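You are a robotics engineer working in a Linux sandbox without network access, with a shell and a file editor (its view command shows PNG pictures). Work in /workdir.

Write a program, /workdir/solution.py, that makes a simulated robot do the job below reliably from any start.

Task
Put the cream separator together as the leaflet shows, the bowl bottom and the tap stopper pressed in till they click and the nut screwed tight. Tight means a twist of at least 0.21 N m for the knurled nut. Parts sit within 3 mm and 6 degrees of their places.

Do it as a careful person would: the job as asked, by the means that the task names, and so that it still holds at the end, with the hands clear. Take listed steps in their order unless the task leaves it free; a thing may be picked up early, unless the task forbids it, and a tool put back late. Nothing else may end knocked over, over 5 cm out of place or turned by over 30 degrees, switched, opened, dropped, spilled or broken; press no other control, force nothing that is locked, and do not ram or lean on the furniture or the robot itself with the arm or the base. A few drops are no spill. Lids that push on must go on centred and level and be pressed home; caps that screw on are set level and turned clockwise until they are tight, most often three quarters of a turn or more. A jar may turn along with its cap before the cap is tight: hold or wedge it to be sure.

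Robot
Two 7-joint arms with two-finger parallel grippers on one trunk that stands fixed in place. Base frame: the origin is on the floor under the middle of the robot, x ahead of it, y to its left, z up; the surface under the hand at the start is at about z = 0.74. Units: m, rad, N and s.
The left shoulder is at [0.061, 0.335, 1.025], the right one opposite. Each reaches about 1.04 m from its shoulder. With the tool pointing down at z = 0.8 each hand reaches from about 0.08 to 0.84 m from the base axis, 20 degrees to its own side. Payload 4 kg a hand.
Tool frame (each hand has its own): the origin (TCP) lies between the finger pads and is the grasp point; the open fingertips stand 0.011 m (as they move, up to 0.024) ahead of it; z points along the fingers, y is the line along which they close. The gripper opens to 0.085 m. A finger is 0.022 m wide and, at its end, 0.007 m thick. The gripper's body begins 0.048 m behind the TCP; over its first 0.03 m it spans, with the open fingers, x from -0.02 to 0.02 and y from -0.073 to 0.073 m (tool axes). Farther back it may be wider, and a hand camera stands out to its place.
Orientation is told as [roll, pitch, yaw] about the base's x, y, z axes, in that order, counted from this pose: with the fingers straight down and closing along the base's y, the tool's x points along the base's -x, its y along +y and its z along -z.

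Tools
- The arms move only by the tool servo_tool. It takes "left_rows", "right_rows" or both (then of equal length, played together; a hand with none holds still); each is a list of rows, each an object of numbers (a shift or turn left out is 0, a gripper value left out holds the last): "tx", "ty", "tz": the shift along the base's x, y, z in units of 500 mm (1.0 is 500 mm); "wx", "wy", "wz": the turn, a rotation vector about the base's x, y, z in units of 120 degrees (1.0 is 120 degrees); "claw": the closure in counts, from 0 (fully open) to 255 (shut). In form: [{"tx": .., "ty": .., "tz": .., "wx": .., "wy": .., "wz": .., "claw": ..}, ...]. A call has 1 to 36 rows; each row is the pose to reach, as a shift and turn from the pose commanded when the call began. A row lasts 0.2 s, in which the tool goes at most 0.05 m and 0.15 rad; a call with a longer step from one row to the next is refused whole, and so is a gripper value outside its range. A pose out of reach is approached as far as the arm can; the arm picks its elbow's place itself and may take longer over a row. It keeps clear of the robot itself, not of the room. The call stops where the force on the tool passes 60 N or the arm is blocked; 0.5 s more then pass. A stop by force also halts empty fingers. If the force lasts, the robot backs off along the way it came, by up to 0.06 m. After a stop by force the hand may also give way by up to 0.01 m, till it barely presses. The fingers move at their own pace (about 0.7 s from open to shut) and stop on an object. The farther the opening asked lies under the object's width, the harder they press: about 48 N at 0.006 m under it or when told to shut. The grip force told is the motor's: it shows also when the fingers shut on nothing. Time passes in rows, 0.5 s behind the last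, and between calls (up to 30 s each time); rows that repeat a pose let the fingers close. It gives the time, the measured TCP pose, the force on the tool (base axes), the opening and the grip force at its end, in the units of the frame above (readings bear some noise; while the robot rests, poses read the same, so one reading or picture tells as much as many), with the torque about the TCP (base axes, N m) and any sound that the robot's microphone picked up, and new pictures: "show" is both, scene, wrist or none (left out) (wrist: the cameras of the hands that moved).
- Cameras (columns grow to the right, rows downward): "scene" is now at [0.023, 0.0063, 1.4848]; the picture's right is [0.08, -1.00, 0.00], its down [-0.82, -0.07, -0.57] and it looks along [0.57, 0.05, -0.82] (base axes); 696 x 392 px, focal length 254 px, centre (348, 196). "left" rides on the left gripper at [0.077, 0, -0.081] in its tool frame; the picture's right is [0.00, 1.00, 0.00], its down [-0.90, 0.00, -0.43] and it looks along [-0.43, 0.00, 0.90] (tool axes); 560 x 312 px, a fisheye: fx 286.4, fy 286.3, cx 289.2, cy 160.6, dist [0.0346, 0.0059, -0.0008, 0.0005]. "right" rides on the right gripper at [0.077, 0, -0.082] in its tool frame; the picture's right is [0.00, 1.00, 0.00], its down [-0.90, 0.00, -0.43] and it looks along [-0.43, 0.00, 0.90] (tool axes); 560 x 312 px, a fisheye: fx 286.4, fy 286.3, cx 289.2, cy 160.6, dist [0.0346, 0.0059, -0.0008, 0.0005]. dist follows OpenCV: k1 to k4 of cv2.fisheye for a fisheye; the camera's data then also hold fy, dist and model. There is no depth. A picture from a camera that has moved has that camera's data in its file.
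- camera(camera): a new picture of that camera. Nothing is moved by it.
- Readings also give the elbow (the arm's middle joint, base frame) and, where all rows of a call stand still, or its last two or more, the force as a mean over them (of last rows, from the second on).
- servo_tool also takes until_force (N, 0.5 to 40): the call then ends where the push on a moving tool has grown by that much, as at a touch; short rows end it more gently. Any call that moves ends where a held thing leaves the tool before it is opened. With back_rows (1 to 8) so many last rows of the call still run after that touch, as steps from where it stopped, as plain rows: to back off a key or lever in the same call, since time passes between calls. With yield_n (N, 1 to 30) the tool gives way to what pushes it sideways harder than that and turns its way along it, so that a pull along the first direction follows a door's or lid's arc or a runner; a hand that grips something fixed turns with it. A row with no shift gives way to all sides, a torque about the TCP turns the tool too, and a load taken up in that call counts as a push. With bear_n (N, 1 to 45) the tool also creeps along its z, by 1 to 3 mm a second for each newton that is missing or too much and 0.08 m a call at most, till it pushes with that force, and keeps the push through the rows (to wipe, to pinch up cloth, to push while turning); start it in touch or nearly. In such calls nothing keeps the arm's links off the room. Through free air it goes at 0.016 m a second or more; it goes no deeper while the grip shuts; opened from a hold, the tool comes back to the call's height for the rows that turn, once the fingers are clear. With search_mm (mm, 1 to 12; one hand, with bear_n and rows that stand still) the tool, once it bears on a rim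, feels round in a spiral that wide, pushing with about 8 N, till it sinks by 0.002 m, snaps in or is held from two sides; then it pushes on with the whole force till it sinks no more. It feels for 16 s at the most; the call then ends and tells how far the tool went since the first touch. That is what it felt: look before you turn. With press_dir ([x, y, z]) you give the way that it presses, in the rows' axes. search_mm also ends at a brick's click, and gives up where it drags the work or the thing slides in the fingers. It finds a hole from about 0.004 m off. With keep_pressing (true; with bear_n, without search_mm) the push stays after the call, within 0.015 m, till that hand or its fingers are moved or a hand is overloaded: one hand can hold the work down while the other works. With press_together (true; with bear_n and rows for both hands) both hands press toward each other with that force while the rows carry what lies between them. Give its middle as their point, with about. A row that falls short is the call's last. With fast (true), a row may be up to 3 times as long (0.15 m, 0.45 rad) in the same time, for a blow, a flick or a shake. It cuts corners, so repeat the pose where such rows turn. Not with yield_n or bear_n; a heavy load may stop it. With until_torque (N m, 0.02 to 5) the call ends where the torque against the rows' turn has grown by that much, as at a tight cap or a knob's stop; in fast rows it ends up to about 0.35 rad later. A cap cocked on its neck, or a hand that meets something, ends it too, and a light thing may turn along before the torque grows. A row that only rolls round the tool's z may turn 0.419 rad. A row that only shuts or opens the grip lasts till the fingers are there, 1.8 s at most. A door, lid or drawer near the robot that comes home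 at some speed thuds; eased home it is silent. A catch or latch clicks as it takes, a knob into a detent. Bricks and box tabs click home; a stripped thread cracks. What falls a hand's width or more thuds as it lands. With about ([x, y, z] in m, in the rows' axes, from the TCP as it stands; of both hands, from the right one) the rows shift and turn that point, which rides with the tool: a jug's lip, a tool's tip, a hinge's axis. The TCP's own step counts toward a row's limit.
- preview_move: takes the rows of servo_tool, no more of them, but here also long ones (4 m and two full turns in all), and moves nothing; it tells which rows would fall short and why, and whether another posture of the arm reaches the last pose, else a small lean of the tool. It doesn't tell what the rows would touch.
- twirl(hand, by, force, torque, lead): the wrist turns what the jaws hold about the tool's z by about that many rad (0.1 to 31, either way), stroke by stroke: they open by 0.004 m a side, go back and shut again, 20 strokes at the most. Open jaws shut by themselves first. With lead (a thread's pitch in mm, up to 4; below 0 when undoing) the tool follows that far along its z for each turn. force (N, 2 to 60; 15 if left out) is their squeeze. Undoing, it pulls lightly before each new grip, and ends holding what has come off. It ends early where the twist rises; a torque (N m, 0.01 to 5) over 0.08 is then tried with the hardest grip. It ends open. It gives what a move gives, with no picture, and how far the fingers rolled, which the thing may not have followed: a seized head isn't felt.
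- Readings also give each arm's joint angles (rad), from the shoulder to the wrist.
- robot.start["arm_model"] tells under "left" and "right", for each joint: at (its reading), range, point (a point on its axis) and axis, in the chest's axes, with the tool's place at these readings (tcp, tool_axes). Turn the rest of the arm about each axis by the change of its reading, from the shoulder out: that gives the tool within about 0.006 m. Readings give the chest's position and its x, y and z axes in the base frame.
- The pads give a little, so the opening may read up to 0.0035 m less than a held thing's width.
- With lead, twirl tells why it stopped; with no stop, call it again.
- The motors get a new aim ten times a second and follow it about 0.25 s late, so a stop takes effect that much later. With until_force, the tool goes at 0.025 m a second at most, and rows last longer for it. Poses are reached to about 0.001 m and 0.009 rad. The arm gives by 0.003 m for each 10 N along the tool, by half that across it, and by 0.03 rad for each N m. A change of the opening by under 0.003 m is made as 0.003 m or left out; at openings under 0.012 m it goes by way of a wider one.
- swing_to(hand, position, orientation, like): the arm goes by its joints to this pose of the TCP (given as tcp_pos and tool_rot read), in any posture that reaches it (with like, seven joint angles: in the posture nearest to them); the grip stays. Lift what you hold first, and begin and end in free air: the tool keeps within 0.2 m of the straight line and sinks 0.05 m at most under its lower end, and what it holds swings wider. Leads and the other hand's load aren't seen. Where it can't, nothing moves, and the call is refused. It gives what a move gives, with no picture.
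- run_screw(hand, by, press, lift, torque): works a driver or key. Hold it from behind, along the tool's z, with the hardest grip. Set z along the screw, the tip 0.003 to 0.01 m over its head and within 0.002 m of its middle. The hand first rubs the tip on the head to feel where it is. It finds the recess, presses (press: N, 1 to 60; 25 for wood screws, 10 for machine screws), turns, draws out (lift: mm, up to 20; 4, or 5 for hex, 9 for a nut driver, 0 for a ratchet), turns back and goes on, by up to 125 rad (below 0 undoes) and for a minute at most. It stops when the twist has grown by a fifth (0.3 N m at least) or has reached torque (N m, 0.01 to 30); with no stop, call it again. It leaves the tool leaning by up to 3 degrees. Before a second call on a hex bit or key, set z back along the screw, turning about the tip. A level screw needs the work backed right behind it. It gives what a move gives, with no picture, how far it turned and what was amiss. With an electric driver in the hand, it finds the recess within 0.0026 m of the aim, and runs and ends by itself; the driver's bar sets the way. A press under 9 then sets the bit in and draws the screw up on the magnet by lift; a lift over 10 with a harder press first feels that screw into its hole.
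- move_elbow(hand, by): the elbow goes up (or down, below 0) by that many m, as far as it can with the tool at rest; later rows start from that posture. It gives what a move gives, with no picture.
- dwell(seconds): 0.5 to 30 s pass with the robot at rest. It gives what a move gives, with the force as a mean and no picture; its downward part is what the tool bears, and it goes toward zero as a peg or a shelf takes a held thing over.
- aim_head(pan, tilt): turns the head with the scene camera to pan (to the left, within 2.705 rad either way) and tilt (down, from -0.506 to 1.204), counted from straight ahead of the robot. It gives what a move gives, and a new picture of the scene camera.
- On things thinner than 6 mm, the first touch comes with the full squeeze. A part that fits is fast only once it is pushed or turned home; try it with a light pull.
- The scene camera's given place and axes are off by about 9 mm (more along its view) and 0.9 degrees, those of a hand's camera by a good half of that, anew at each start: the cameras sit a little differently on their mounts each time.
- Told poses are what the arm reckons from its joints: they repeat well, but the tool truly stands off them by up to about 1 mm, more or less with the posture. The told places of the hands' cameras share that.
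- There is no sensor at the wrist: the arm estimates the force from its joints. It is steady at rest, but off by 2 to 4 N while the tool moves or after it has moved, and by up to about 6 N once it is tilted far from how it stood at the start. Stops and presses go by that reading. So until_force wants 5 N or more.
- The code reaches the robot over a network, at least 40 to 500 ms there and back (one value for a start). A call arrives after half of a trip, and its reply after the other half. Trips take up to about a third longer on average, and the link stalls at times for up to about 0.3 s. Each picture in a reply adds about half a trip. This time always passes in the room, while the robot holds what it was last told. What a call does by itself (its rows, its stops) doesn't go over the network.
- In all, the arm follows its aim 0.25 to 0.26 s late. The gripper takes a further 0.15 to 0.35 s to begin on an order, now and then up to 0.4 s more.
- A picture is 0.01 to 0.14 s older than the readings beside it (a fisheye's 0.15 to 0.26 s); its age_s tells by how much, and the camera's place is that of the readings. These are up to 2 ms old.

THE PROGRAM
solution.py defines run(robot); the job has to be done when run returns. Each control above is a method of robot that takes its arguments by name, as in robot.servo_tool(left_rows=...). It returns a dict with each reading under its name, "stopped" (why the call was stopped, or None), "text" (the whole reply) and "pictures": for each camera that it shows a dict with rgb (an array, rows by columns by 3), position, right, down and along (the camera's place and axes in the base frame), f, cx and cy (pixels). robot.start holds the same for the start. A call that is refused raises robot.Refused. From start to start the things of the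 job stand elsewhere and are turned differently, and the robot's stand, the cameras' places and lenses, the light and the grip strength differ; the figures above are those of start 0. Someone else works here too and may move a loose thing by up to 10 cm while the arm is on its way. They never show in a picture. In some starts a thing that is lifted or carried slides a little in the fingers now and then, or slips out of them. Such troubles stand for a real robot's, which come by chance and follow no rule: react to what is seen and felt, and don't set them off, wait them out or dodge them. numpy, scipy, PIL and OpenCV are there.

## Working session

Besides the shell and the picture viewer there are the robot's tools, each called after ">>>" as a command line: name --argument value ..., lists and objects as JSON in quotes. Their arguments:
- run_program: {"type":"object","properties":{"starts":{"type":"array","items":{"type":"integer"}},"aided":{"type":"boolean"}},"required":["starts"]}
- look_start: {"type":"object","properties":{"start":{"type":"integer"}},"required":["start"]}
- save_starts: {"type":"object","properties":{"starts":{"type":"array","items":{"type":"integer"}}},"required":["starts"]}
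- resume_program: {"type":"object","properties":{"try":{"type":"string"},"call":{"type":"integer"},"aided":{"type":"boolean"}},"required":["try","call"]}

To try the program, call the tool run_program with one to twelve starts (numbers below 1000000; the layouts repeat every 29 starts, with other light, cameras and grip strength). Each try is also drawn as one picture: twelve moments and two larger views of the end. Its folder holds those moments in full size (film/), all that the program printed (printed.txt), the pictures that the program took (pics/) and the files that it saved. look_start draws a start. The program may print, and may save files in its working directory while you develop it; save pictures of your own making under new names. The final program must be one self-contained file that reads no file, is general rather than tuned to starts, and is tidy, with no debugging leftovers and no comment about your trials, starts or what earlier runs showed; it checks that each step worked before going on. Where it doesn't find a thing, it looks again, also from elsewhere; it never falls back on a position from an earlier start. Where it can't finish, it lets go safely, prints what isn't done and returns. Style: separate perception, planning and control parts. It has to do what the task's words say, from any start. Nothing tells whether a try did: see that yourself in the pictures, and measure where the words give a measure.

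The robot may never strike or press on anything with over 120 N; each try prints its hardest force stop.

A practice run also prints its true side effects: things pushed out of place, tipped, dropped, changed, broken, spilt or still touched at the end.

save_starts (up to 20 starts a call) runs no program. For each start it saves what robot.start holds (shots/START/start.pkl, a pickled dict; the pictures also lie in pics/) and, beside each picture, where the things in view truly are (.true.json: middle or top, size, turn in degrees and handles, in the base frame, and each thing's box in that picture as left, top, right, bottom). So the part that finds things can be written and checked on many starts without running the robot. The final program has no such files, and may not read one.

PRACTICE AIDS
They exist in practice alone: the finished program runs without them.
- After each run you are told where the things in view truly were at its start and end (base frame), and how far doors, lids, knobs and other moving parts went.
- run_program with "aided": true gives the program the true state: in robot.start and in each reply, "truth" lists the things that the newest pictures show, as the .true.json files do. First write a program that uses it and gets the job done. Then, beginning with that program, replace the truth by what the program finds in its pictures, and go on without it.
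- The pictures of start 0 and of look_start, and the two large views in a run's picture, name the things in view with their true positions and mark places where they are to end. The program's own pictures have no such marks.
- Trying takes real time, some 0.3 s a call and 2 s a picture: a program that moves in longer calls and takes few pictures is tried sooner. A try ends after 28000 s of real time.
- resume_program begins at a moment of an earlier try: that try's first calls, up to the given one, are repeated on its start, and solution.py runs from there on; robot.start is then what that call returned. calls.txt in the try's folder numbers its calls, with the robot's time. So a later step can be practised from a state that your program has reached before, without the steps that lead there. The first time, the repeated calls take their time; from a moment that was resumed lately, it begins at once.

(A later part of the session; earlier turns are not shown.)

View /workdir/my/a.png

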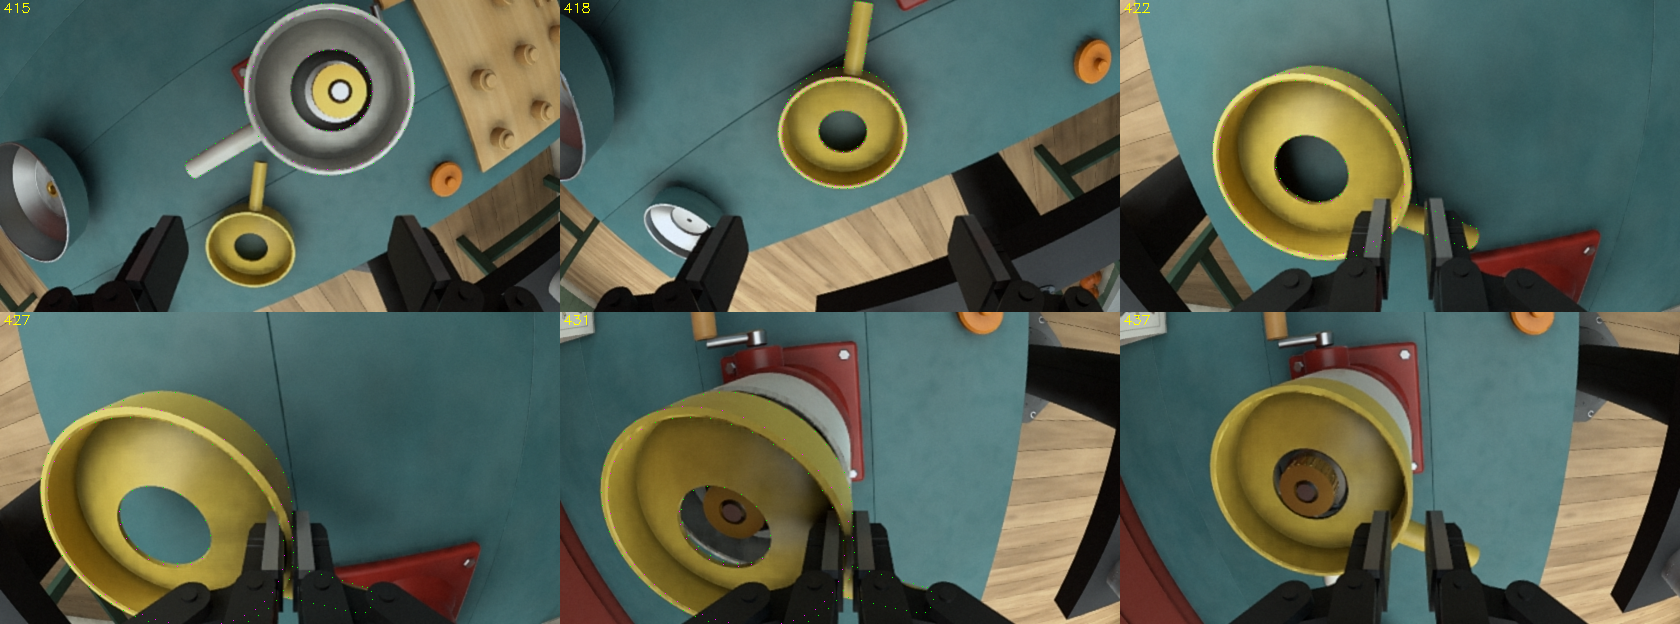

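```bash
cd /workdir; wc -l src/*.py; cat build.sh; cat src/h_job.py
```

```text
   348 src/a_geometry.py
   113 src/b_shapes.py
   286 src/c_camera.py
   260 src/d_search.py
   159 src/d_tracking.py
   118 src/e_kinematics.py
   498 src/f_planning.py
   118 src/g_control.py
   533 src/h_job.py
  2433 total
#!/bin/sh
cd /workdir; cat src/*.py > my/sol.py


# ======================================================================================
# The job
# ======================================================================================

NUT = "knurled nut"
CLICKING = ("bowl bottom", "tap stopper")
ATTEMPTS = 16
TOUCH = 8.0
PULL = 18.0
NUT_TORQUE = 0.35
NUT_LEAD = 1.2 * MM
TALLEST_PART = 0.1


class Setback(Exception):
    """A step did not go as meant; it can be tried again."""


@dataclass
class Load:
    """A part in the fingers, with its pose in the tool's frame and the plan for it."""

    arm: Arm
    plan: Transfer
    grasped: Thing
    held: Thing
    setbacks: int = 0

    @property
    def thing(self):
        return self.held.at(self.arm.pose @ self.held.pose)


def sits(thing, seat, proud=0.0):
    """Whether the thing is on the seat, or no more than so many millimetres proud of it."""
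    off = (thing.pose.p - seat.pose.p) / MM
    turned = 0 if thing.shape.symmetric else wrap(thing.pose.yaw - seat.pose.yaw)
    return (thing.name == seat.name and np.hypot(*off[:2]) < 2.7 and -2.7 < off[2] < 2.7 + proud
            and thing.pose.tilt < 5 * DEG and abs(turned) < 4 * DEG)


class Job:
    def __init__(self, robot):
        self.rig = Rig(robot)
        self.arms = self.rig.arms
        self.scene = self.active = self.load = None
        self.seats, self.shunned, self.reachable, self.surveys = [], [], [], 0
        self.stack_in_doubt = False

    @property
    def planner(self):
        return Planner({hand: arm.kinematics for hand, arm in self.arms.items()}, self.scene.things, self.shunned)

    @property
    def seat(self):
        """The part that is due, in its place."""
        return self.seats[len(self.scene.mounted)]

    def off_axis(self, point):
        return np.linalg.norm((point - self.scene.base.pose.p)[:2])

    def setback(self, what, arm, pose):
        """A setback that later plans keep away from the tool pose for."""
        self.shunned.append((arm.hand, pose))
        return Setback(what)

    # ---------------------------------------------------------------- getting about

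    def go(self, arm, goal, gap=None):
        """Takes the arm, and what it holds, to a pose by a way with room. An empty hand feels its way down."""
        self.use(arm)
        if arm.twisted and goal is not arm.parking:
            self.park(arm)
        held = self.load and self.load.held
        path = self.planner.route(arm.hand, arm.aim, goal, max(arm.gap, gap or 0), held)
        if path is None:
            raise self.setback("no way has enough room", arm, goal)
        free = len(path)
        while not held and free and path[free - 1].p[2] < TABLE + TALLEST_PART + fingertip(0):
            free -= 1
        if arm.follow(path[:free], gap) and arm.follow(path[free:], gap, until_force=2 * TOUCH):
            return
        self.stack_in_doubt |= self.off_axis(arm.pose.p) < 0.2
        if held:
            self.check_grip()
        arm.move(arm.kinematics.eased(arm.aim, arm.aim.p[2] + STANDOFF), step=0.02)
        raise self.setback("the arm was stopped on its way", arm, goal)

    def park(self, arm):
        """Takes the arm aside and puts its elbow up again."""
        self.go(arm, arm.parking)
        arm.swing_to(arm.parking)

    def use(self, arm):
        """Only one arm is over the table at a time."""
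        if self.active not in (None, arm):
            self.park(self.active)
        self.active = arm

    # ---------------------------------------------------------------- looking

    def survey(self, arm):
        """Pictures of the arm's half of the table from high above, each time from a little elsewhere."""
        views, shift = [], (0, 0.04, -0.04)[self.surveys // 2 % 3]
        for x, y, lean in ((0.52, 0.42, 20), (0.76, 0.42, 28), (0.76, 0.12, 28), (0.52, 0.12, 20)):
            R = tool_axes(0, lean * DEG)
            eye = np.array([x - abs(shift), (y + shift) * arm.side, TABLE + 0.46])
            arm.move(Pose(eye - R @ arm.mount.p, R))
            views.append(arm.look())
        arm.move(arm.parking)
        self.surveys += 1
        return views

    def calibrate(self, arm, base):
        """Looks at the base from all around to learn where the hand's camera sits. Returns the base as seen."""
        top, views = base.pose.p + 0.096 * UP, []
        outward = heading(top - arm.kinematics.shoulder)
        above = arm.kinematics.within_reach(Pose(top + 0.25 * UP, tool_axes(outward, 10 * DEG)))
        arm.move(above)
        for side, lean, ahead in ((0, 25, 0.11), (75, 15, 0.09), (130, -15, 0.09), (0, 10, 0.07), (-75, 15, 0.09),
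                                  (-130, -15, 0.09)):
            R = turn(level(outward - np.pi / 2) * 12 * DEG * (side != 0)) @ tool_axes(outward + side * DEG, lean * DEG)
            arm.move(arm.kinematics.within_reach(Pose(top - ahead * R[:, 2], R)), MAX_GAP if side else 0.03)
            views.append(arm.look())
        arm.move(above)
        arm.move(arm.parking)
        base = base.at(base.pose)
        calibrate(arm.mount, views, [base], [stiffness((0.02, 0.02, 0.5 * MM), (0.002, 0.002, 0.1))], views[:2])
        return judge(base, views, ())

    def take_stock(self):
        """Finds the base, calibrates both cameras and arms on it, and notes where everything lies."""
        for arm in self.arms.values():
            arm.move(arm.aim.raised(max(0.0, TABLE + 0.38 - arm.aim.p[2])))
            arm.swing_to(arm.parking) or arm.move(arm.parking)
        for _ in range(3):
            views = {hand: self.survey(arm) for hand, arm in self.arms.items()}
            base = find_fixture("base", views["left"] + views["right"], np.arange(0, 360, 10) * DEG)
            print(f"  base stencil {base.score:.2f}")
            if base.score < SURE:
                continue
            left, right = (self.calibrate(self.arms[hand], base) for hand in HANDS)
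            print(f"  base seen {left.score:.2f} {right.score:.2f} {(left.pose.p - right.pose.p) / MM}")
            if min(left.score, right.score) > 0.6 * SURE and np.linalg.norm(left.pose.p - right.pose.p) < 6 * MM:
                break
        else:
            raise Setback("the base could not be found")
        base.pose = Pose([*(left.pose.p + right.pose.p)[:2] / 2, TABLE],
                         turn_z(heading(left.pose.R[:, 0] + right.pose.R[:, 0])))
        for arm, seen in zip(self.arms.values(), (left, right)):
            arm.offset = (base.pose.p - seen.pose.p) * (1, 1, 0)
            arm.aim = arm.aim.shifted(arm.offset)
            for view in views[arm.hand]:
                view.tool = view.tool.shifted(arm.offset)
                vars(view).pop("open_mask", None)
        self.scene, self.seats = Scene(base, views["left"] + views["right"]), seats_on(base.pose)

    def inspect(self, thing, views, count, distance=0.14, loyalty=0.7):
        """Adds pictures of the thing, from sides that the views lack, till there are so many."""
        while len(views) < count:
            choices = [(cost + (3 if views else loyalty) * (arm is not self.active), arm, pose)
                       for arm in self.arms.values()
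                       for cost, pose in self.planner.viewpoints(arm.hand, arm.mount, thing, distance, views)]
            if not choices:
                raise Setback(f"the {thing.name} is out of the cameras' reach")
            _, arm, pose = min(choices, key=lambda choice: choice[0])
            self.go(arm, pose, MAX_GAP)
            views.append(arm.look())
        return views

    def places_to_search(self, name, last_seen):
        """Takes pictures of ever wider places. Yields them, each time with a region and a kind of ground."""
        scene = self.scene
        if last_seen is not None:
            spot = Thing(name, SHAPES[name], Pose([*last_seen[:2], TABLE + 0.03]))
            views = self.inspect(spot, [], 3, 0.28)
            for thing in [thing for thing in scene.loose if np.linalg.norm(thing.centre - spot.centre) < 0.2]:
                scene.confirm(thing, views, views)
            yield views, OpenGround, scene.table & near_cells(last_seen, 0.22)
            yield views, Ledges, near_cells(last_seen, 0.16)
        views = []
        for arm in self.arms.values():
            self.go(arm, arm.parking, MAX_GAP)
            views += self.survey(arm)
        yield views, OpenGround, scene.table
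        yield views, Ledges, scene.table
        for angle in np.arange(45, 360, 90) * DEG:
            foot = scene.base.pose.p + 0.07 * level(angle)
            views = self.inspect(Thing(name, SHAPES[name], Pose(foot)), [], 2, 0.18)
            for ground in (OpenGround, Ledges):
                yield views, ground, near_cells(foot, 0.08)

    def look_for(self, name, last_seen=None):
        """Searches for a part till a close look bears it out, and returns it; or else None."""
        scene = self.scene
        if last_seen is not None and name == self.seat.name and self.off_axis(last_seen) < 0.1:
            views = self.inspect(self.seat, [], 2, 0.1)
            found = fit_seated(self.seat, views, scene.around(self.seat))
            if scene.bears_out(found, views):
                return found
        for views, ground, region in self.places_to_search(name, last_seen):
            found = scene.search(name, views, ground, region, RESTING_TILTS[name])
            if not found or found.score < PLAIN:
                found = scene.search(name, views, ground, region, all_tilts(name))
            if found and found.score > 0.7 * SURE:
                views = self.inspect(found, [], 2)
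                found = fit_fallen(found, views, scene.around(found))
                if scene.bears_out(found, views):
                    return found
        return None

    def check_around(self, thing, views):
        """Brings the thing and its neighbours up to date with the last of the views."""
        for other in list(self.scene.loose):
            if np.linalg.norm(other.centre - thing.centre) < other.shape.radius + thing.shape.radius + 0.04:
                self.scene.confirm(other, views, views[-1:])
        if self.scene.missing:
            raise self.setback(f"the {self.scene.missing[0].name} is not where it was", self.active, self.active.aim)

    # ---------------------------------------------------------------- taking and putting

    def take(self, thing, aside=False):
        """Has a close look at the thing, plans its transfer to its seat or aside, grips it and lifts it."""
        scene = self.scene
        views = self.inspect(thing, [], 1 + (thing.pose.tilt > 3 * DEG))
        self.check_around(thing, views)
        plan = (self.planner.put_aside(thing, scene.table) if aside
                else self.planner.next_transfer(thing, self.seat.pose, scene.table))
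        if not plan:
            raise self.setback(f"no grip on the {thing.name} has room", self.active, self.active.aim)
        arm, grip, way, planned = self.arms[plan.hand], plan.grip, plan.pick.way, thing.pose
        self.go(arm, plan.pick.tool.shifted(STANDOFF * way), grip.opening * MM)
        self.check_around(thing, [*views, arm.look()])
        tool = change(thing.shape, planned, thing.pose) @ plan.pick.tool
        if rows_between(tool, plan.pick.tool, 5 * MM) > 1:
            raise Setback(f"the {thing.name} lies otherwise than planned for")
        self.stack_in_doubt |= self.off_axis(thing.centre) < 0.07
        near, back = tool.shifted(0.6 * STANDOFF * way), tool.shifted(STANDOFF * way)
        if not arm.follow(glide(arm.aim, near) + glide(near, tool, 0.01), until_force=TOUCH + 2):
            arm.move(back)
            raise self.setback(f"the fingers met something on the way to the {thing.name}", arm, tool)
        arm.grip(grip.closed)
        scene.loose.remove(thing)
        if not grip.holds(arm.gap):
            arm.grip(grip.opening * MM)
            arm.move(back)
            scene.missing.append(thing)
            scene.misses.append(thing)
            raise self.setback(f"the fingers did not close on the {thing.name}", arm, tool)
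        grasped = thing.at(arm.pose.inverse() @ thing.pose)
        self.load = Load(arm, plan, grasped, grasped)
        if not arm.move(back, step=0.015, until_force=PULL):
            self.check_grip()
            arm.move(tool, step=0.01)
            self.leave_stuck(thing)
        self.check_load()

    def leave_stuck(self, thing):
        """Lets go of a part that does not come. On its seat it is fast then, or is the nut and wants turning on."""
        arm, way = self.load.arm, self.load.plan.pick.way
        if sits(thing, self.seat, PARTS[thing.name].proud):
            self.rig.fastened = thing.name in CLICKING or thing.name == NUT and self.screw_tight()
        self.release(self.load.thing.pose, way)
        raise self.setback(f"the {thing.name} does not come loose", arm, arm.aim)

    def check_grip(self):
        """Makes sure that the part is still between the fingers."""
        load = self.load
        load.arm.rest()
        if not load.plan.grip.holds(load.arm.gap):
            self.scene.missing.append(load.thing)
            self.load = None
            raise Setback(f"the {load.held.name} slipped out of the fingers")

    def check_load(self):
        """Sees how the part sits in the fingers now."""
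        load = self.load
        view = load.arm.look()
        if not load.plan.grip.holds(load.arm.gap):
            self.check_grip()
        found, slid = fit_held(load.grasped, view, self.scene.around(load.thing))
        if found.score > CHANCE:
            load.held, load.grasped = found, found if slid else load.grasped

    def tool_for(self, target, near):
        """The tool pose, close to a given one, with which the held part is at the target."""
        held = self.load.held
        return change(held.shape, near @ held.pose, target) @ near

    def set_aside(self):
        """Changes the plan for the held part: it goes to a free place on the table."""
        load, planner = self.load, self.planner
        places = planner.free_places(load.thing, self.scene.table)
        stop = planner.set_down(load.arm.hand, load.thing, load.plan.grip, load.held.pose.inverse(), places)
        load.plan.place, load.plan.final = stop or load.plan.pick, False

    def put(self):
        """Brings the held part over its target, lowers it there and lets go. Returns the part."""
        load = self.load
        arm, plan = load.arm, load.plan
        target = self.seat.pose if plan.final else plan.place.part
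        hover = max(self.planner.hover(load.held.shape, target), plan.place.drop + 0.012)
        self.go(arm, self.tool_for(target, plan.place.tool).raised(hover))
        self.check_load()
        tool = self.tool_for(target, plan.place.tool)
        arm.move(tool.raised(hover), step=0.01)
        self.lower(tool, target, hover)
        if plan.final and load.held.name == NUT:
            self.rig.fastened = self.screw_tight()
        return self.release(target, plan.place.way)

    def let_go(self):
        """Lowers the held part just where it is till it rests, and leaves it there. Returns the part."""
        arm = self.load.arm
        arm.move(arm.aim.raised(TABLE - arm.aim.p[2]), step=0.01, until_force=TOUCH)
        return self.release(self.load.thing.pose, UP)

    def release(self, pose, way):
        """Opens the fingers and draws back from the part, which is taken to be at the pose. Returns the part."""
        load, self.load = self.load, None
        load.arm.grip(load.plan.grip.opening * MM)
        self.scene.loose.append(thing := load.held.at(pose))
        load.arm.move(load.arm.aim.shifted(STANDOFF * way), step=0.015)
        return thing

    def lower(self, tool, target, hover):
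        """Lowers the held part till it rests. If it catches on the way to its seat, it feels for the way in."""
        load = self.load
        arm, drop = load.arm, load.plan.place.drop
        enough = max(drop, PARTS[load.held.name].proud * MM) + 2 * MM
        for feel in (True, False):
            arm.move(arm.aim.raised(tool.p[2] + (drop or -4 * MM) - arm.aim.p[2]), step=0.006, until_force=TOUCH)
            if not load.plan.grip.holds(arm.gap):
                self.check_grip()
            print(f"  {load.held.name}: rests {(load.thing.pose.p[2] - target.p[2]) / MM:.1f} mm over its place")
            if load.thing.pose.p[2] - target.p[2] < enough or not load.plan.final:
                return
            if feel:
                self.stack_in_doubt = True
                arm.bear(TOUCH, search_mm=4)
        arm.move(arm.aim.raised(tool.p[2] + hover - arm.aim.p[2]), step=0.01, until_force=PULL)
        raise self.setback(f"the {load.held.name} caught on its way down", arm, tool)

    # ---------------------------------------------------------------- making fast

    def screw_tight(self):
        """Starts the nut on its thread under a light push, and turns it down. Tells whether it got tight."""
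        arm = self.load.arm
        arm.bear(TOUCH)
        for _ in range(6):
            stop = arm.twirl(25, NUT_TORQUE, NUT_LEAD)
            print(f"  twirled: {(self.load.thing.pose.p[2] - self.seat.pose.p[2]) / MM:.1f} {stop[:20]}")
            if stop:
                break
        return "twist" in stop

    def press_home(self, thing):
        """Presses on top of the part with shut fingers, harder and harder, till it clicks."""
        hand, tool = self.planner.press(thing.pose.place(thing.shape.high[2] * UP))
        if not hand:
            raise Setback(f"the top of the {thing.name} is out of reach")
        arm = self.arms[hand]
        self.go(arm, tool.raised(0.025))
        arm.grip(0.0)
        arm.move(tool.raised(-0.012), step=0.005, until_force=TOUCH)
        for force in (20, 32, 45):
            if not self.rig.fastened:
                arm.bear(force, rows=8)
                print(f"  pressed {force}: {(arm.pose.p[2] - tool.p[2]) / MM:.1f} {self.rig.fastened}")
        if not self.rig.fastened:
            arm.move(arm.aim.raised(-0.018), step=0.002)
        arm.move(tool.raised(STANDOFF), step=0.015)

    # ---------------------------------------------------------------- checking

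    def check_seat(self, thing, seat, views, proud=0.0):
        """Looks whether the part sits on the seat, if need be from more sides, and notes its pose."""
        others = self.scene.around(thing)
        for count in (2, 4):
            found = fit_seated(seat, self.inspect(thing, views, count, 0.1), others)
            print(f"  {thing.name}: seen at {(found.pose.p - seat.pose.p) / MM} tilt {found.pose.tilt / DEG:.1f} "
                  f"yaw {wrap(found.pose.yaw - seat.pose.yaw) / DEG * (not thing.shape.symmetric):.1f} score {found.score:.2f}")
            if found.score > SURE and sits(found, seat, proud):
                break
        thing.pose = found.pose
        return found.score > 0.7 * SURE and sits(found, seat, proud)

    def check_stack(self):
        """Makes sure that the mounted parts that show and are not fast still sit; those that do not are loose again."""
        scene, views = self.scene, []
        count, first = len(scene.mounted), STEPS.index(NUT) + 1
        for k in range(first if count > first else max(count - 1, 0), count):
            thing, covered = scene.mounted[k], STEPS[k] == "milk float" and k + 1 < count
            if not (covered or PARTS[thing.name].proud or self.check_seat(thing, self.seats[k], views)):
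                scene.loose += scene.mounted[k:]
                del scene.mounted[k:]
                self.rig.fastened = False
                raise Setback(f"the {thing.name} has been shifted")
        self.stack_in_doubt = False

    # ---------------------------------------------------------------- the steps

    def next_part(self):
        """Finds what is missing, and returns the loose part of the kind that is due, nearest to its seat."""
        scene, name = self.scene, self.seat.name
        while scene.missing:
            thing = scene.missing[-1]
            found = self.look_for(thing.name, thing.centre)
            scene.missing.remove(thing)
            scene.loose += [found] * bool(found)
        if not any(thing.name == name for thing in scene.loose):
            if not (found := self.look_for(name)):
                raise Setback(f"the {name} is nowhere to be seen")
            scene.loose.append(found)
        return min((thing for thing in scene.loose if thing.name == name),
                   key=lambda thing: np.linalg.norm(thing.centre - self.seat.centre))

    def gets_shut_in(self, thing):
        """Whether the stack, grown till it is the thing's turn, would leave the hand no room to take the thing."""
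        if self.off_axis(thing.centre) > 0.3 or any(alike(thing, seen, 5 * MM, 10 * DEG) for seen in self.reachable):
            return False
        planner, turn_number = self.planner, STEPS.index(thing.name)
        margin = 0.012 * level(heading(thing.centre - self.scene.base.pose.p))
        planner.things = ([other for other in planner.things if other.name not in STEPS[:turn_number + 1]]
                          + [seat.at(seat.pose.shifted(margin)) for seat in self.seats[:turn_number]])
        if planner.can_take(thing):
            self.reachable.append(thing.at(thing.pose))
            return False
        return True

    def in_the_way(self, thing):
        """A part to be put aside before the thing is mounted: one on the stack, hemming it in, or soon shut in."""
        planner, others = self.planner, [other for other in self.scene.loose if other is not thing]
        if stacked := [other for other in others if self.off_axis(other.pose.p) < 0.05]:
            return max(stacked, key=lambda other: other.pose.p[2])
        hemmed_in = not planner.can_take(thing, bound=12)
        for other in sorted(others, key=lambda other: np.linalg.norm(other.centre - thing.centre)):
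            hems = (hemmed_in and np.linalg.norm(other.centre - thing.centre) < 0.25
                    and planner.can_take(thing, other, bound=12))
            if (hems or other.name != thing.name and self.gets_shut_in(other)) and planner.can_take(other, bound=12):
                return other
        return None

    def deliver(self):
        """Puts the held part on its seat and returns it; or aside, if that is the plan or it keeps going wrong."""
        load = self.load
        if load.setbacks >= 4:
            return self.scene.lose(self.let_go())
        if load.setbacks >= 2:
            self.set_aside()
        thing = self.put()
        if load.plan.final:
            return thing
        self.shunned.append((load.arm.hand, load.plan.pick.tool))
        return self.scene.lose(thing)

    def attempt(self):
        """One try at the step that is due, from wherever the last one left off."""
        seat, views = self.seat, []
        name, proud = seat.name, PARTS[seat.name].proud
        if not self.load:
            thing = self.next_part()
            if self.stack_in_doubt and self.off_axis(thing.centre) > 0.07:
                self.check_stack()
            if name == NUT and not self.rig.fastened or not sits(thing, seat, proud):
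                other = self.in_the_way(thing)
                self.take(other or thing, aside=bool(other))
        if self.load:
            if not (thing := self.deliver()):
                return
            views.append(self.active.look())
        if name in CLICKING and not self.rig.fastened and self.check_seat(thing, seat, views, proud):
            self.press_home(thing)
            views = []
            if not self.rig.fastened:
                self.take(thing)
        if proud and not self.rig.fastened:
            if not self.load:
                self.scene.lose(thing)
            raise Setback(f"the {name} is not fast")
        if not self.check_seat(thing, seat, views):
            if not proud:
                self.scene.lose(thing)
                raise Setback(f"the {name} does not sit right")
            print(f"The {name} is fast, but could not be seen to sit right.")
        self.scene.loose.remove(thing)
        self.scene.mounted.append(seat.at(seat.pose))
        self.rig.fastened = False
        if self.stack_in_doubt or seat is self.seats[-1]:
            self.check_stack()

    def step(self):
        """Keeps trying till the stack is higher than it has been. Tells whether it is."""
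        goal = len(self.scene.mounted) + 1
        for _ in range(ATTEMPTS):
            try:
                self.attempt()
            except (Setback, self.rig.robot.Refused) as setback:
                print(f"Step {len(self.scene.mounted) + 1}: {setback}.")
                if self.load:
                    self.load.setbacks += 1
            if len(self.scene.mounted) == goal:
                return True
        return False

    def finish(self):
        """Leaves what is still held, takes the hands clear, and tells what is not done."""
        if self.load:
            with suppress(Setback):
                self.set_aside()
                self.put()
        if self.load:
            self.let_go()
        if arm := self.active:
            try:
                self.go(arm, arm.parking)
            except Setback:
                arm.move(arm.kinematics.eased(arm.aim, arm.parking.p[2]), until_force=2 * TOUCH)
        undone = STEPS[len(self.scene.mounted) if self.scene else 0:]
        print(f"Not mounted: {', '.join(undone)}." if undone else "The separator is assembled.")


def run(robot):
    job = Job(robot)
    try:
        job.take_stock()
        while len(job.scene.mounted) < len(STEPS) and job.step():
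            pass
    except (Setback, robot.Refused) as setback:
        print(f"Cannot begin: {setback}.")
    job.finish()
```

```bash
cd /workdir; cat src/a_geometry.py src/b_shapes.py
```

```text
"""Assembles a hand-cranked cream separator with a two-armed robot.

The file has five parts: geometry and shapes, perception, planning, control, and the job itself.
Lengths are in metres unless a table says millimetres.
"""
import copy
import itertools
from contextlib import suppress
from dataclasses import dataclass
from functools import cached_property, lru_cache

import cv2
import numpy as np
from scipy.linalg import block_diag
from scipy.spatial.transform import Rotation

MM = 0.001
DEG = np.pi / 180
UP = np.array([0.0, 0.0, 1.0])
HANDS = ("left", "right")


# ======================================================================================
# Geometry
# ======================================================================================

def unit(v):
    v = np.asarray(v, float)
    return v / (np.linalg.norm(v, axis=-1, keepdims=True) + 1e-12)


def turn(rotvec):
    return Rotation.from_rotvec(rotvec).as_matrix()


def rotvec_of(matrix):
    return Rotation.from_matrix(matrix).as_rotvec()


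def turn_z(angle):
    c, s = np.cos(angle), np.sin(angle)
    return np.array([[c, -s, 0.0], [s, c, 0.0], [0.0, 0.0, 1.0]])


def turn_y(angle):
    c, s = np.cos(angle), np.sin(angle)
    return np.array([[c, 0.0, s], [0.0, 1.0, 0.0], [-s, 0.0, c]])


def angle_between(a, b):
    return float(np.arctan2(np.linalg.norm(np.cross(a, b)), np.dot(a, b)))


def swing(a, b):
    """Rotation vector of the shortest turn from direction a to direction b."""
    return unit(np.cross(a, b)) * angle_between(a, b)


def wrap(angle):
    return (angle + np.pi) % (2 * np.pi) - np.pi


def heading(v):
    return float(np.arctan2(v[1], v[0]))


def level(angle):
    return np.array([np.cos(angle), np.sin(angle), 0.0])


class Pose:
    """A rigid placement: rotation R (its columns are the axes) and origin p."""

    __slots__ = ("R", "p")

    def __init__(self, p=(0.0, 0.0, 0.0), R=None):
        self.p = np.array(p, float)
        self.R = np.eye(3) if R is None else np.asarray(R, float)

    def __matmul__(self, other):
        return Pose(self.p + self.R @ other.p, self.R @ other.R)

    def inverse(self):
        return Pose(-self.R.T @ self.p, self.R.T)

    def place(self, points):
        return np.asarray(points, float) @ self.R.T + self.p

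    def local(self, points):
        return (np.asarray(points, float) - self.p) @ self.R

    def shifted(self, shift):
        return Pose(self.p + shift, self.R)

    def raised(self, height):
        return self.shifted(height * UP)

    def turned(self, rotation, about):
        return Pose(about + rotation @ (self.p - about), rotation @ self.R)

    @property
    def axis(self):
        return self.R[:, 2]

    @property
    def tilt(self):
        return angle_between(self.axis, UP)

    @property
    def yaw(self):
        return heading(self.R[:, 0])


class Lathe:
    """A solid of revolution about z.

    The outline runs counter-clockwise in the (r, z) plane, in millimetres. A third number at
    a corner tells how well that crease shows in a picture when it is not part of the contour.
    """

    def __init__(self, colour, outline, frame=None):
        table = np.array([(*corner, 0.0)[:3] for corner in outline], float)
        self.colour = colour
        self.frame = frame or Pose()
        self.start = table[:, :2] * MM
        self.crease = table[:, 2]
        self.step = np.roll(self.start, -1, axis=0) - self.start
        self.length = np.linalg.norm(self.step, axis=1)
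        self.normal = np.c_[self.step[:, 1], -self.step[:, 0]] / self.length[:, None]
        self.real = (self.start[:, 0] > 0) | (self.step[:, 0] != 0)

    def distance(self, points):
        """Signed distance from points in the shape's frame to the solid."""
        q = self.frame.local(points)
        dr = np.hypot(q[..., 0], q[..., 1])[..., None] + 1e-9 - self.start[:, 0]
        dz = q[..., 2:] - self.start[:, 1]
        sr, sz = self.step.T
        along = np.clip((dr * sr + dz * sz) / self.length ** 2, 0, 1)
        gap = np.hypot(dr - along * sr, dz - along * sz)[..., self.real].min(-1)
        crossed = ((dz < 0) != (dz < sz)) & (dr < sr * dz / np.where(sz == 0, 1, sz))
        return np.where(crossed.sum(-1) % 2 == 1, -gap, gap)

    def hides(self, points, eye):
        """Which of the points the solid hides from the eye."""
        p = self.frame.local(points)
        d = self.frame.local(eye) - p
        span = np.linalg.norm(d, axis=1, keepdims=True)
        d /= span
        r0, z0 = self.start[self.real].T
        sr, sz = self.step[self.real].T
        sz = np.where(sz == 0, 2e-5, sz)
        r_at, r_rate = r0 + sr / sz * (p[:, 2:] - z0), sr / sz * d[:, 2:]
        a = (d[:, :2] ** 2).sum(1, keepdims=True) - r_rate ** 2 + 1e-15
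        b = (p[:, :2] * d[:, :2]).sum(1, keepdims=True) - r_at * r_rate
        c = (p[:, :2] ** 2).sum(1, keepdims=True) - r_at ** 2
        square = b * b - a * c
        root = np.sqrt(np.maximum(square, 0))
        hidden = np.zeros(len(p), bool)
        for s in ((-b - root) / a, (-b + root) / a):
            share = (p[:, 2:] + s * d[:, 2:] - z0) / sz
            hidden |= ((square > 0) & (s > MM) & (s < span) & (share >= 0) & (share <= 1)).any(1)
        return hidden

    def edges(self, eye, spacing):
        """Points, tangents and weights along the creases and contours that face the eye."""
        e = self.frame.local(eye)
        corner = np.nonzero(self.start[:, 0] > 0)[0]
        count = np.clip(2 * np.pi * self.start[corner, 0] / spacing, 10, 72).astype(int)
        i = np.repeat(corner, count)
        angle = np.concatenate([(np.arange(n) + 0.37 * k) * 2 * np.pi / n for k, n in enumerate(count)])
        cos, sin = np.cos(angle), np.sin(angle)
        r, z = self.start[i].T
        sight = np.c_[e[0] * cos + e[1] * sin - r, e[2] - z]
        after, before = (sight * self.normal[i]).sum(1) > 0, (sight * self.normal[i - 1]).sum(1) > 0
        weight = np.where(after != before, 1.0, self.crease[i] * after)
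        out = unit(self.normal[i] + self.normal[i - 1])
        rows = [np.c_[r * cos, r * sin, z, -sin, cos, 0 * z, out[:, 0] * cos, out[:, 0] * sin, out[:, 1],
                      weight][weight > 0]]
        for k in np.nonzero((self.normal[:, 0] > 0.05) & (self.length > 3 * MM))[0]:
            (r0, z0), (nr, nz), (tr, tz) = self.start[k], self.normal[k], self.step[k] / self.length[k]
            cosine = (nr * r0 - nz * (e[2] - z0)) / (nr * np.hypot(e[0], e[1]) + 1e-12)
            if abs(cosine) < 0.98:
                n = int(np.clip(self.length[k] / spacing, 1, 24))
                r, z = (self.start[k] + self.step[k] * (np.arange(n)[:, None] + 0.5) / n).T
                for side in (-1, 1):
                    c, s, _ = level(heading(e) + side * np.arccos(cosine))
                    rest = np.tile([tr * c, tr * s, tz, nr * c, nr * s, nz, 1.0], (n, 1))
                    rows.append(np.c_[r * c, r * s, z, rest])
        rows = np.vstack(rows)
        R = self.frame.R
        return self.frame.place(rows[:, :3]), rows[:, 3:6] @ R.T, rows[:, 6:9] @ R.T, rows[:, 9]

    def surface(self, spacing):
        """Points spread over the surface, with their normals."""
        rows = []
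        for k in np.nonzero(self.real)[0]:
            rings = max(1, round(self.length[k] / spacing))
            for j in range(rings):
                r, z = self.start[k] + self.step[k] * (j + 0.5) / rings
                n = max(3, round(2 * np.pi * r / spacing * min(1.0, self.length[k] / spacing)))
                angle = (np.arange(n) + 0.37 * (j + k)) * 2 * np.pi / n
                cos, sin, (nr, nz) = np.cos(angle), np.sin(angle), self.normal[k]
                rows.append(np.c_[r * cos, r * sin, np.full(n, z), nr * cos, nr * sin, np.full(n, nz)])
        rows = np.vstack(rows)
        return self.frame.place(rows[:, :3]), rows[:, 3:] @ self.frame.R.T

    def corners(self, spacing):
        """Points around every circle of the outline."""
        rings = []
        for r, z in self.start:
            angle = np.linspace(0, 2 * np.pi, max(8, round(2 * np.pi * r / spacing)), endpoint=False)
            rings.append(np.c_[r * np.cos(angle), r * np.sin(angle), np.full(len(angle), z)])
        return self.frame.place(np.vstack(rings))


class Box:
    """A box between two opposite corners, given in millimetres."""

    def __init__(self, colour, low, high, frame=None, crease=0.0):
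        low, high = np.array(low) * MM, np.array(high) * MM
        self.colour, self.crease = colour, crease
        self.half = np.abs(high - low) / 2
        self.frame = (frame or Pose()) @ Pose((low + high) / 2)

    def distance(self, points):
        q = np.abs(self.frame.local(points)) - self.half
        return np.linalg.norm(np.maximum(q, 0), axis=-1) + np.minimum(q.max(-1), 0)

    def hides(self, points, eye):
        p = self.frame.local(points)
        d = self.frame.local(eye) - p + 1e-12
        a, b = (-self.half - p) / d, (self.half - p) / d
        enter, leave = np.minimum(a, b).max(1), np.maximum(a, b).min(1)
        return (enter < leave) & (leave * np.linalg.norm(d, axis=1) > MM) & (enter < 1)

    def edges(self, eye, spacing):
        e, axes, rows = self.frame.local(eye), np.eye(3), [np.zeros((0, 10))]
        for k, si, sj in itertools.product(range(3), (-1, 1), (-1, 1)):
            i, j = (k + 1) % 3, (k + 2) % 3
            facing = int(si * e[i] > self.half[i]) + int(sj * e[j] > self.half[j])
            weight = (0.0, 1.0, self.crease)[facing]
            if weight:
                n = int(np.clip(2 * self.half[k] / spacing, 1, 40))
                out = si * axes[i] + sj * axes[j]
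                points = (out + axes[k] * ((2 * np.arange(n)[:, None] + 1) / n - 1)) * self.half
                rows.append(np.c_[points, np.tile([*axes[k], *unit(out), weight], (n, 1))])
        rows = np.vstack(rows)
        R = self.frame.R
        return self.frame.place(rows[:, :3]), rows[:, 3:6] @ R.T, rows[:, 6:9] @ R.T, rows[:, 9]

    def surface(self, spacing):
        counts = np.maximum(1, np.round(2 * self.half / spacing)).astype(int)
        ticks = [(2 * np.arange(n) + 1) / n - 1 for n in counts]
        points, normals = [], []
        for k, side in itertools.product(range(3), (-1, 1)):
            grid = np.array(list(itertools.product(*[[side] if i == k else ticks[i] for i in range(3)])))
            points.append(grid * self.half)
            normals.append(np.tile(side * np.eye(3)[k], (len(grid), 1)))
        return self.frame.place(np.vstack(points)), np.vstack(normals) @ self.frame.R.T

    def corners(self, spacing):
        """Points along the twelve edges."""
        ticks = [np.linspace(-1, 1, max(2, int(np.ceil(2 * h / spacing)) + 1)) for h in self.half]
        grid = np.array(list(itertools.product(*ticks)))
        return self.frame.place(grid[(np.abs(grid) == 1).sum(1) >= 2] * self.half)


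class Shape:
    """The union of solids. Those in `plain` take up room but are not matched in pictures."""

    def __init__(self, solids, plain=(), symmetric=True):
        self.seen, self.solids, self.symmetric = list(solids), [*solids, *plain], symmetric
        rough = np.vstack([s.corners(5 * MM) for s in self.solids])
        self.low, self.high = rough.min(0), rough.max(0)
        self.centre = (self.low + self.high) / 2
        self.radius = np.linalg.norm(rough - self.centre, axis=1).max()
        self.hull = np.vstack([s.corners(np.clip(self.radius / 12, 3 * MM, 12 * MM)) for s in self.solids])
        self.spacing = float(np.clip(self.radius / 12, 2 * MM, 12 * MM))
        skins = [s.surface(1.5 * self.spacing) for s in self.seen]
        self.skin = np.vstack([points for points, _ in skins])
        self.skin_normal = np.vstack([normals for _, normals in skins])
        self.skin_colour = np.concatenate([[s.colour] * len(points) for s, (points, _) in zip(self.seen, skins)])

    @cached_property
    def body(self):
        """The shape without what sticks out from it sideways."""
        return self if self.symmetric else Shape(self.seen[:1])

    @cached_property
    def spout(self):
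        return Shape(self.seen[1:])

    @cached_property
    def dense(self):
        """Points all over the surface, at most 2 mm apart."""
        return np.vstack([points for s in self.solids for points in (s.surface(2 * MM)[0], s.corners(2 * MM))])

    def distance(self, points):
        return np.min([s.distance(points) for s in self.solids], axis=0)

    def hides(self, points, eye):
        return np.any([s.hides(points, eye) for s in self.solids], axis=0)

    def edges(self, eye, spacing=None):
        """Visible edge points with their tangents, outward directions, weights and colours."""
        parts = [s.edges(eye, spacing or self.spacing) for s in self.seen]
        colour = np.concatenate([np.full(len(part[0]), s.colour) for s, part in zip(self.seen, parts)])
        points, tangents, out, weight = (np.concatenate(column) for column in zip(*parts))
        keep = ~self.hides(points + 0.2 * MM * out, eye)
        return points[keep], tangents[keep], out[keep], weight[keep], colour[keep]

    def visible_skin(self, eye, most=120):
        facing = np.nonzero((unit(eye - self.skin) * self.skin_normal).sum(1) > 0.3)[0]
        facing = facing[::len(facing) // most + 1]
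        facing = facing[~self.hides(self.skin[facing] + 0.3 * MM * self.skin_normal[facing], eye)]
        return self.skin[facing], self.skin_colour[facing]


@dataclass(eq=False)
class Thing:
    """A shape at a place."""

    name: str
    shape: Shape
    pose: Pose
    score: float = 0.0

    @property
    def centre(self):
        return self.pose.place(self.shape.centre)

    def at(self, pose):
        return Thing(self.name, self.shape, pose)

    def distance(self, points):
        return self.shape.distance(self.pose.local(points))

    def hides(self, points, eye):
        to_centre, rays = self.centre - eye, unit(points - eye)
        near = np.linalg.norm(np.cross(rays, to_centre), axis=1) < self.shape.radius
        hidden = np.zeros(len(points), bool)
        if near.any():
            hidden[near] = self.shape.hides(self.pose.local(points[near]), self.pose.local(eye))
        return hidden


def hidden_by(things, points, eye):
    return np.any([np.zeros(len(points), bool), *(thing.hides(points, eye) for thing in things)], axis=0)


# ======================================================================================
# Shapes of the parts, the fixtures and the gripper (millimetres)
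# ======================================================================================

TEAL, WOOD, RED, ORANGE, YELLOW, BRASS, BLUE, WHITE, STEEL, BLACK, DARK = range(11)


def rod(colour, radius, start, end):
    start, end = np.array(start, float), np.array(end, float)
    length = np.linalg.norm(end - start)
    return Lathe(colour, [(0, 0), (radius, 0), (radius, length), (0, length)],
                 Pose(start * MM, turn(swing(UP, end - start))))


DISC_PEGS = list(itertools.product((-132, -44), (90, 0, -90)))
NECKED_PEG = (44, 0)

SHAPES = {
    "bowl bottom": Shape([
        Lathe(STEEL, [(0, 11), (5.3, 11), (5.3, 1.9), (7.2, 0, .5), (37, 0, .6), (37, 10, .6), (30.2, 10),
                      (30.2, 12, .3), (28.5, 14, .6), (6.3, 14), (6.3, 75, .5), (6.6, 75.2), (6.6, 87.5), (4.8, 90, .6), (0, 90)])]),
    "rubber ring": Shape([Lathe(RED, [(30.7, 0), (36.1, 0), (35.9, 5.4), (30.6, 5.6)])]),
    "milk distributor": Shape([
        Lathe(BRASS, [(7.2, 2), (9.3, 0), (27, 0), (27, 1.4), (14, 16.8, .3), (10.4, 16.8), (10.4, 48, .6),
                      (9, 50), (7.1, 50, .8)])]),
    "cone disc": Shape([
        Lathe(STEEL, [(11, 15.4), (13.5, 14.8), (27.4, 0), (28, 1.7), (14.6, 16.5, .8), (10.9, 16.7, .8)])]),
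    "necked disc": Shape([
        Lathe(BLUE, [(10.7, 15.8), (13.5, 14.6), (27.2, 0), (28, 1.3), (14.3, 15.7), (14.4, 28.2, .3),
                     (10.9, 28.6, .6)])]),
    "bowl hood": Shape([
        Lathe(STEEL, [(7, 59), (16, 57), (16, 47), (32, 29), (32, 0, .5), (35.9, 0, .5), (36, 30.7, .6),
                      (19.4, 48.1, .4), (19.6, 61.5, .8), (7, 61.5, 1)])]),
    "knurled nut": Shape([Lathe(BRASS, [(6.9, 2), (8.6, 0, 1), (15.7, 0, .6), (16.1, 13, .6), (6.9, 13, 1)])]),
    "skim milk spout": Shape([
        Lathe(WHITE, [(27.7, 63.8), (51, 36), (50.6, 0), (54, 0), (54, 6), (58.5, 6.2), (58.8, 67.9, .3),
                      (54.9, 67.4, .4), (55.5, 37), (27.6, 67, .3)]),
        rod(WHITE, 8, (57, 0, 46), (127.3, 0, 36))], symmetric=False),
    "cream spout": Shape([
        Lathe(YELLOW, [(23.2, 20), (51, 8), (51, 0), (54, 0), (54, 6), (58.3, 6), (58.7, 35.7, .3), (55, 35, .4),
                       (55, 10), (22.5, 23, .3)]),
        rod(YELLOW, 8, (57, 0, 20), (117, 0, 12))], symmetric=False),
    "float chamber": Shape([
        Lathe(STEEL, [(3.6, 7), (51, 7), (50.5, 0), (54, 0), (54, 6), (58, 6), (58.8, 39.8, .5), (56.2, 38.5, .6),
                      (55.4, 26, .4), (28.5, 14.4, .4), (27.2, 10.7, .3), (3.4, 11, 1)])]),
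    "milk float": Shape([
        Lathe(ORANGE, [(0, 0), (23, 0), (24.8, 3), (25, 10.6), (22.4, 14.2, .2), (6.6, 15), (6, 24.2, .3),
                       (0, 24.2)])]),
    "milk tank": Shape([
        Lathe(STEEL, [(0, 4), (51, 4), (50.5, 0), (54, 0), (54, 6), (57.2, 6), (84.2, 38.6, .4), (87.6, 92.6, .6),
                      (86.2, 92.5, .6), (83, 39.2, .4), (57, 8.4, .4), (0, 8.4)]),
        Lathe(BRASS, [(6.8, 8.4), (12.4, 8.4, .6), (12.6, 25.6, .5), (7.9, 26.4, .5), (6.8, 24)])]),
    "tap stopper": Shape([
        Lathe(WHITE, [(0, 0.4), (4.4, 0.4), (5.9, 3), (6, 88.3), (0, 88.3)]),
        Lathe(DARK, [(0, 88.3), (12.6, 88.3), (12.6, 104), (0, 104)])]),
    "base": Shape([
        Lathe(RED, [(0, 10), (59, 10), (46.2, 29.6), (45.8, 64.8), (60.4, 79), (61, 97.4, .3), (55.2, 95.9, .6),
                    (55, 89.5, .2), (0, 89.5)]),
        Box(RED, (-74.1, -69, 2), (74.1, 69, 9.2))],
        plain=[rod(RED, 18, (40, 0, 58), (76, 0, 58)), rod(STEEL, 7, (76, 0, 58), (89, 0, 58)),
               rod(STEEL, 5, (83, 0, 58), (83, 48, 78)), rod(WOOD, 10, (88, 48, 78), (135, 48, 78)),
               rod(STEEL, 5, (0, 0, 88), (0, 0, 100))], symmetric=False),
    "board": Shape(
        [Box(WOOD, (-171.8, -129.3, 0.8), (171.8, 129.3, 10))],
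        plain=[rod(WOOD, 16, (132, -90, 10), (132, -90, 40)),
               Box(WOOD, (5, -79, 10), (83, -71, 20)), Box(WOOD, (5, -109, 10), (83, -101, 20)),
               *(rod(WOOD, 9, (x, y, 10), (x, y, 36)) for x, y in (*DISC_PEGS, NECKED_PEG))], symmetric=False),
    "leaflet": Shape(
        [Box(WHITE, (0, -214, 0), (4, 214, 315), Pose(R=turn_y(29 * DEG)))],
        plain=[Box(WHITE, (x, -214, 0), (200, 214, 1.7 * x)) for x in (20, 50, 90, 150)], symmetric=False),
}

PAD_LENGTH = 37.5 * MM
MAX_GAP = 85 * MM


def fingertip(gap):
    """How far the fingertips stand ahead of the TCP at an opening; they swing on 56.7 mm links."""
    return np.sqrt(56.7 ** 2 - (37 - (MAX_GAP - gap) / MM / 2) ** 2) * MM - 32.3 * MM


def finger_pads(gap):
    half, tip = gap / 2 / MM, fingertip(gap) / MM
    return [Box(BLACK, (-11, side * (half + 0.2), tip - PAD_LENGTH / MM), (11, side * (half + 6.6), tip), crease=0.7)
            for side in (-1, 1)]


def finger_links(gap):
    """The backs of the fingers and the links that carry them."""
    half, tip = gap / 2 / MM, fingertip(gap) / MM
    solids = []
    for side in (-1, 1):
        solids.append(Box(BLACK, (-9.5, side * (half + 6), tip - 40), (9.5, side * (half + 14), tip - 6)))
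        for width, start, end in ((19.5, (half + 7, tip - 45), (12.7, -81)),
                                  (15, (half + 7, tip - 43), (half + 26, tip - 50)),
                                  (15, (half + 26, tip - 50), (63 + half / 14, tip - 97))):
            start, end = (np.array([0, side * y, z]) for y, z in (start, end))
            frame = Pose(start * MM, turn(swing(UP, end - start)))
            solids.append(Box(BLACK, (-width, -6, -5), (width, 6, np.linalg.norm(end - start) + 5), frame))
    return solids


HAND_BODY = [
    Box(BLACK, (-16, -26, -100), (16, 26, -48)),
    Box(BLACK, (-20, -42, -100), (20, 42, -66)),
    rod(BLACK, 39, (0, 0, -150), (0, 0, -98)),
    Box(BLACK, (-56, -19, -124), (-27, 19, -81)),
    Box(BLACK, (63, -16, -118), (101, 16, -81)),
    Box(WHITE, (35, -46, -165), (86, 46, -123)),
    rod(WHITE, 48, (0, 0, -350), (0, 0, -150)),
]
```

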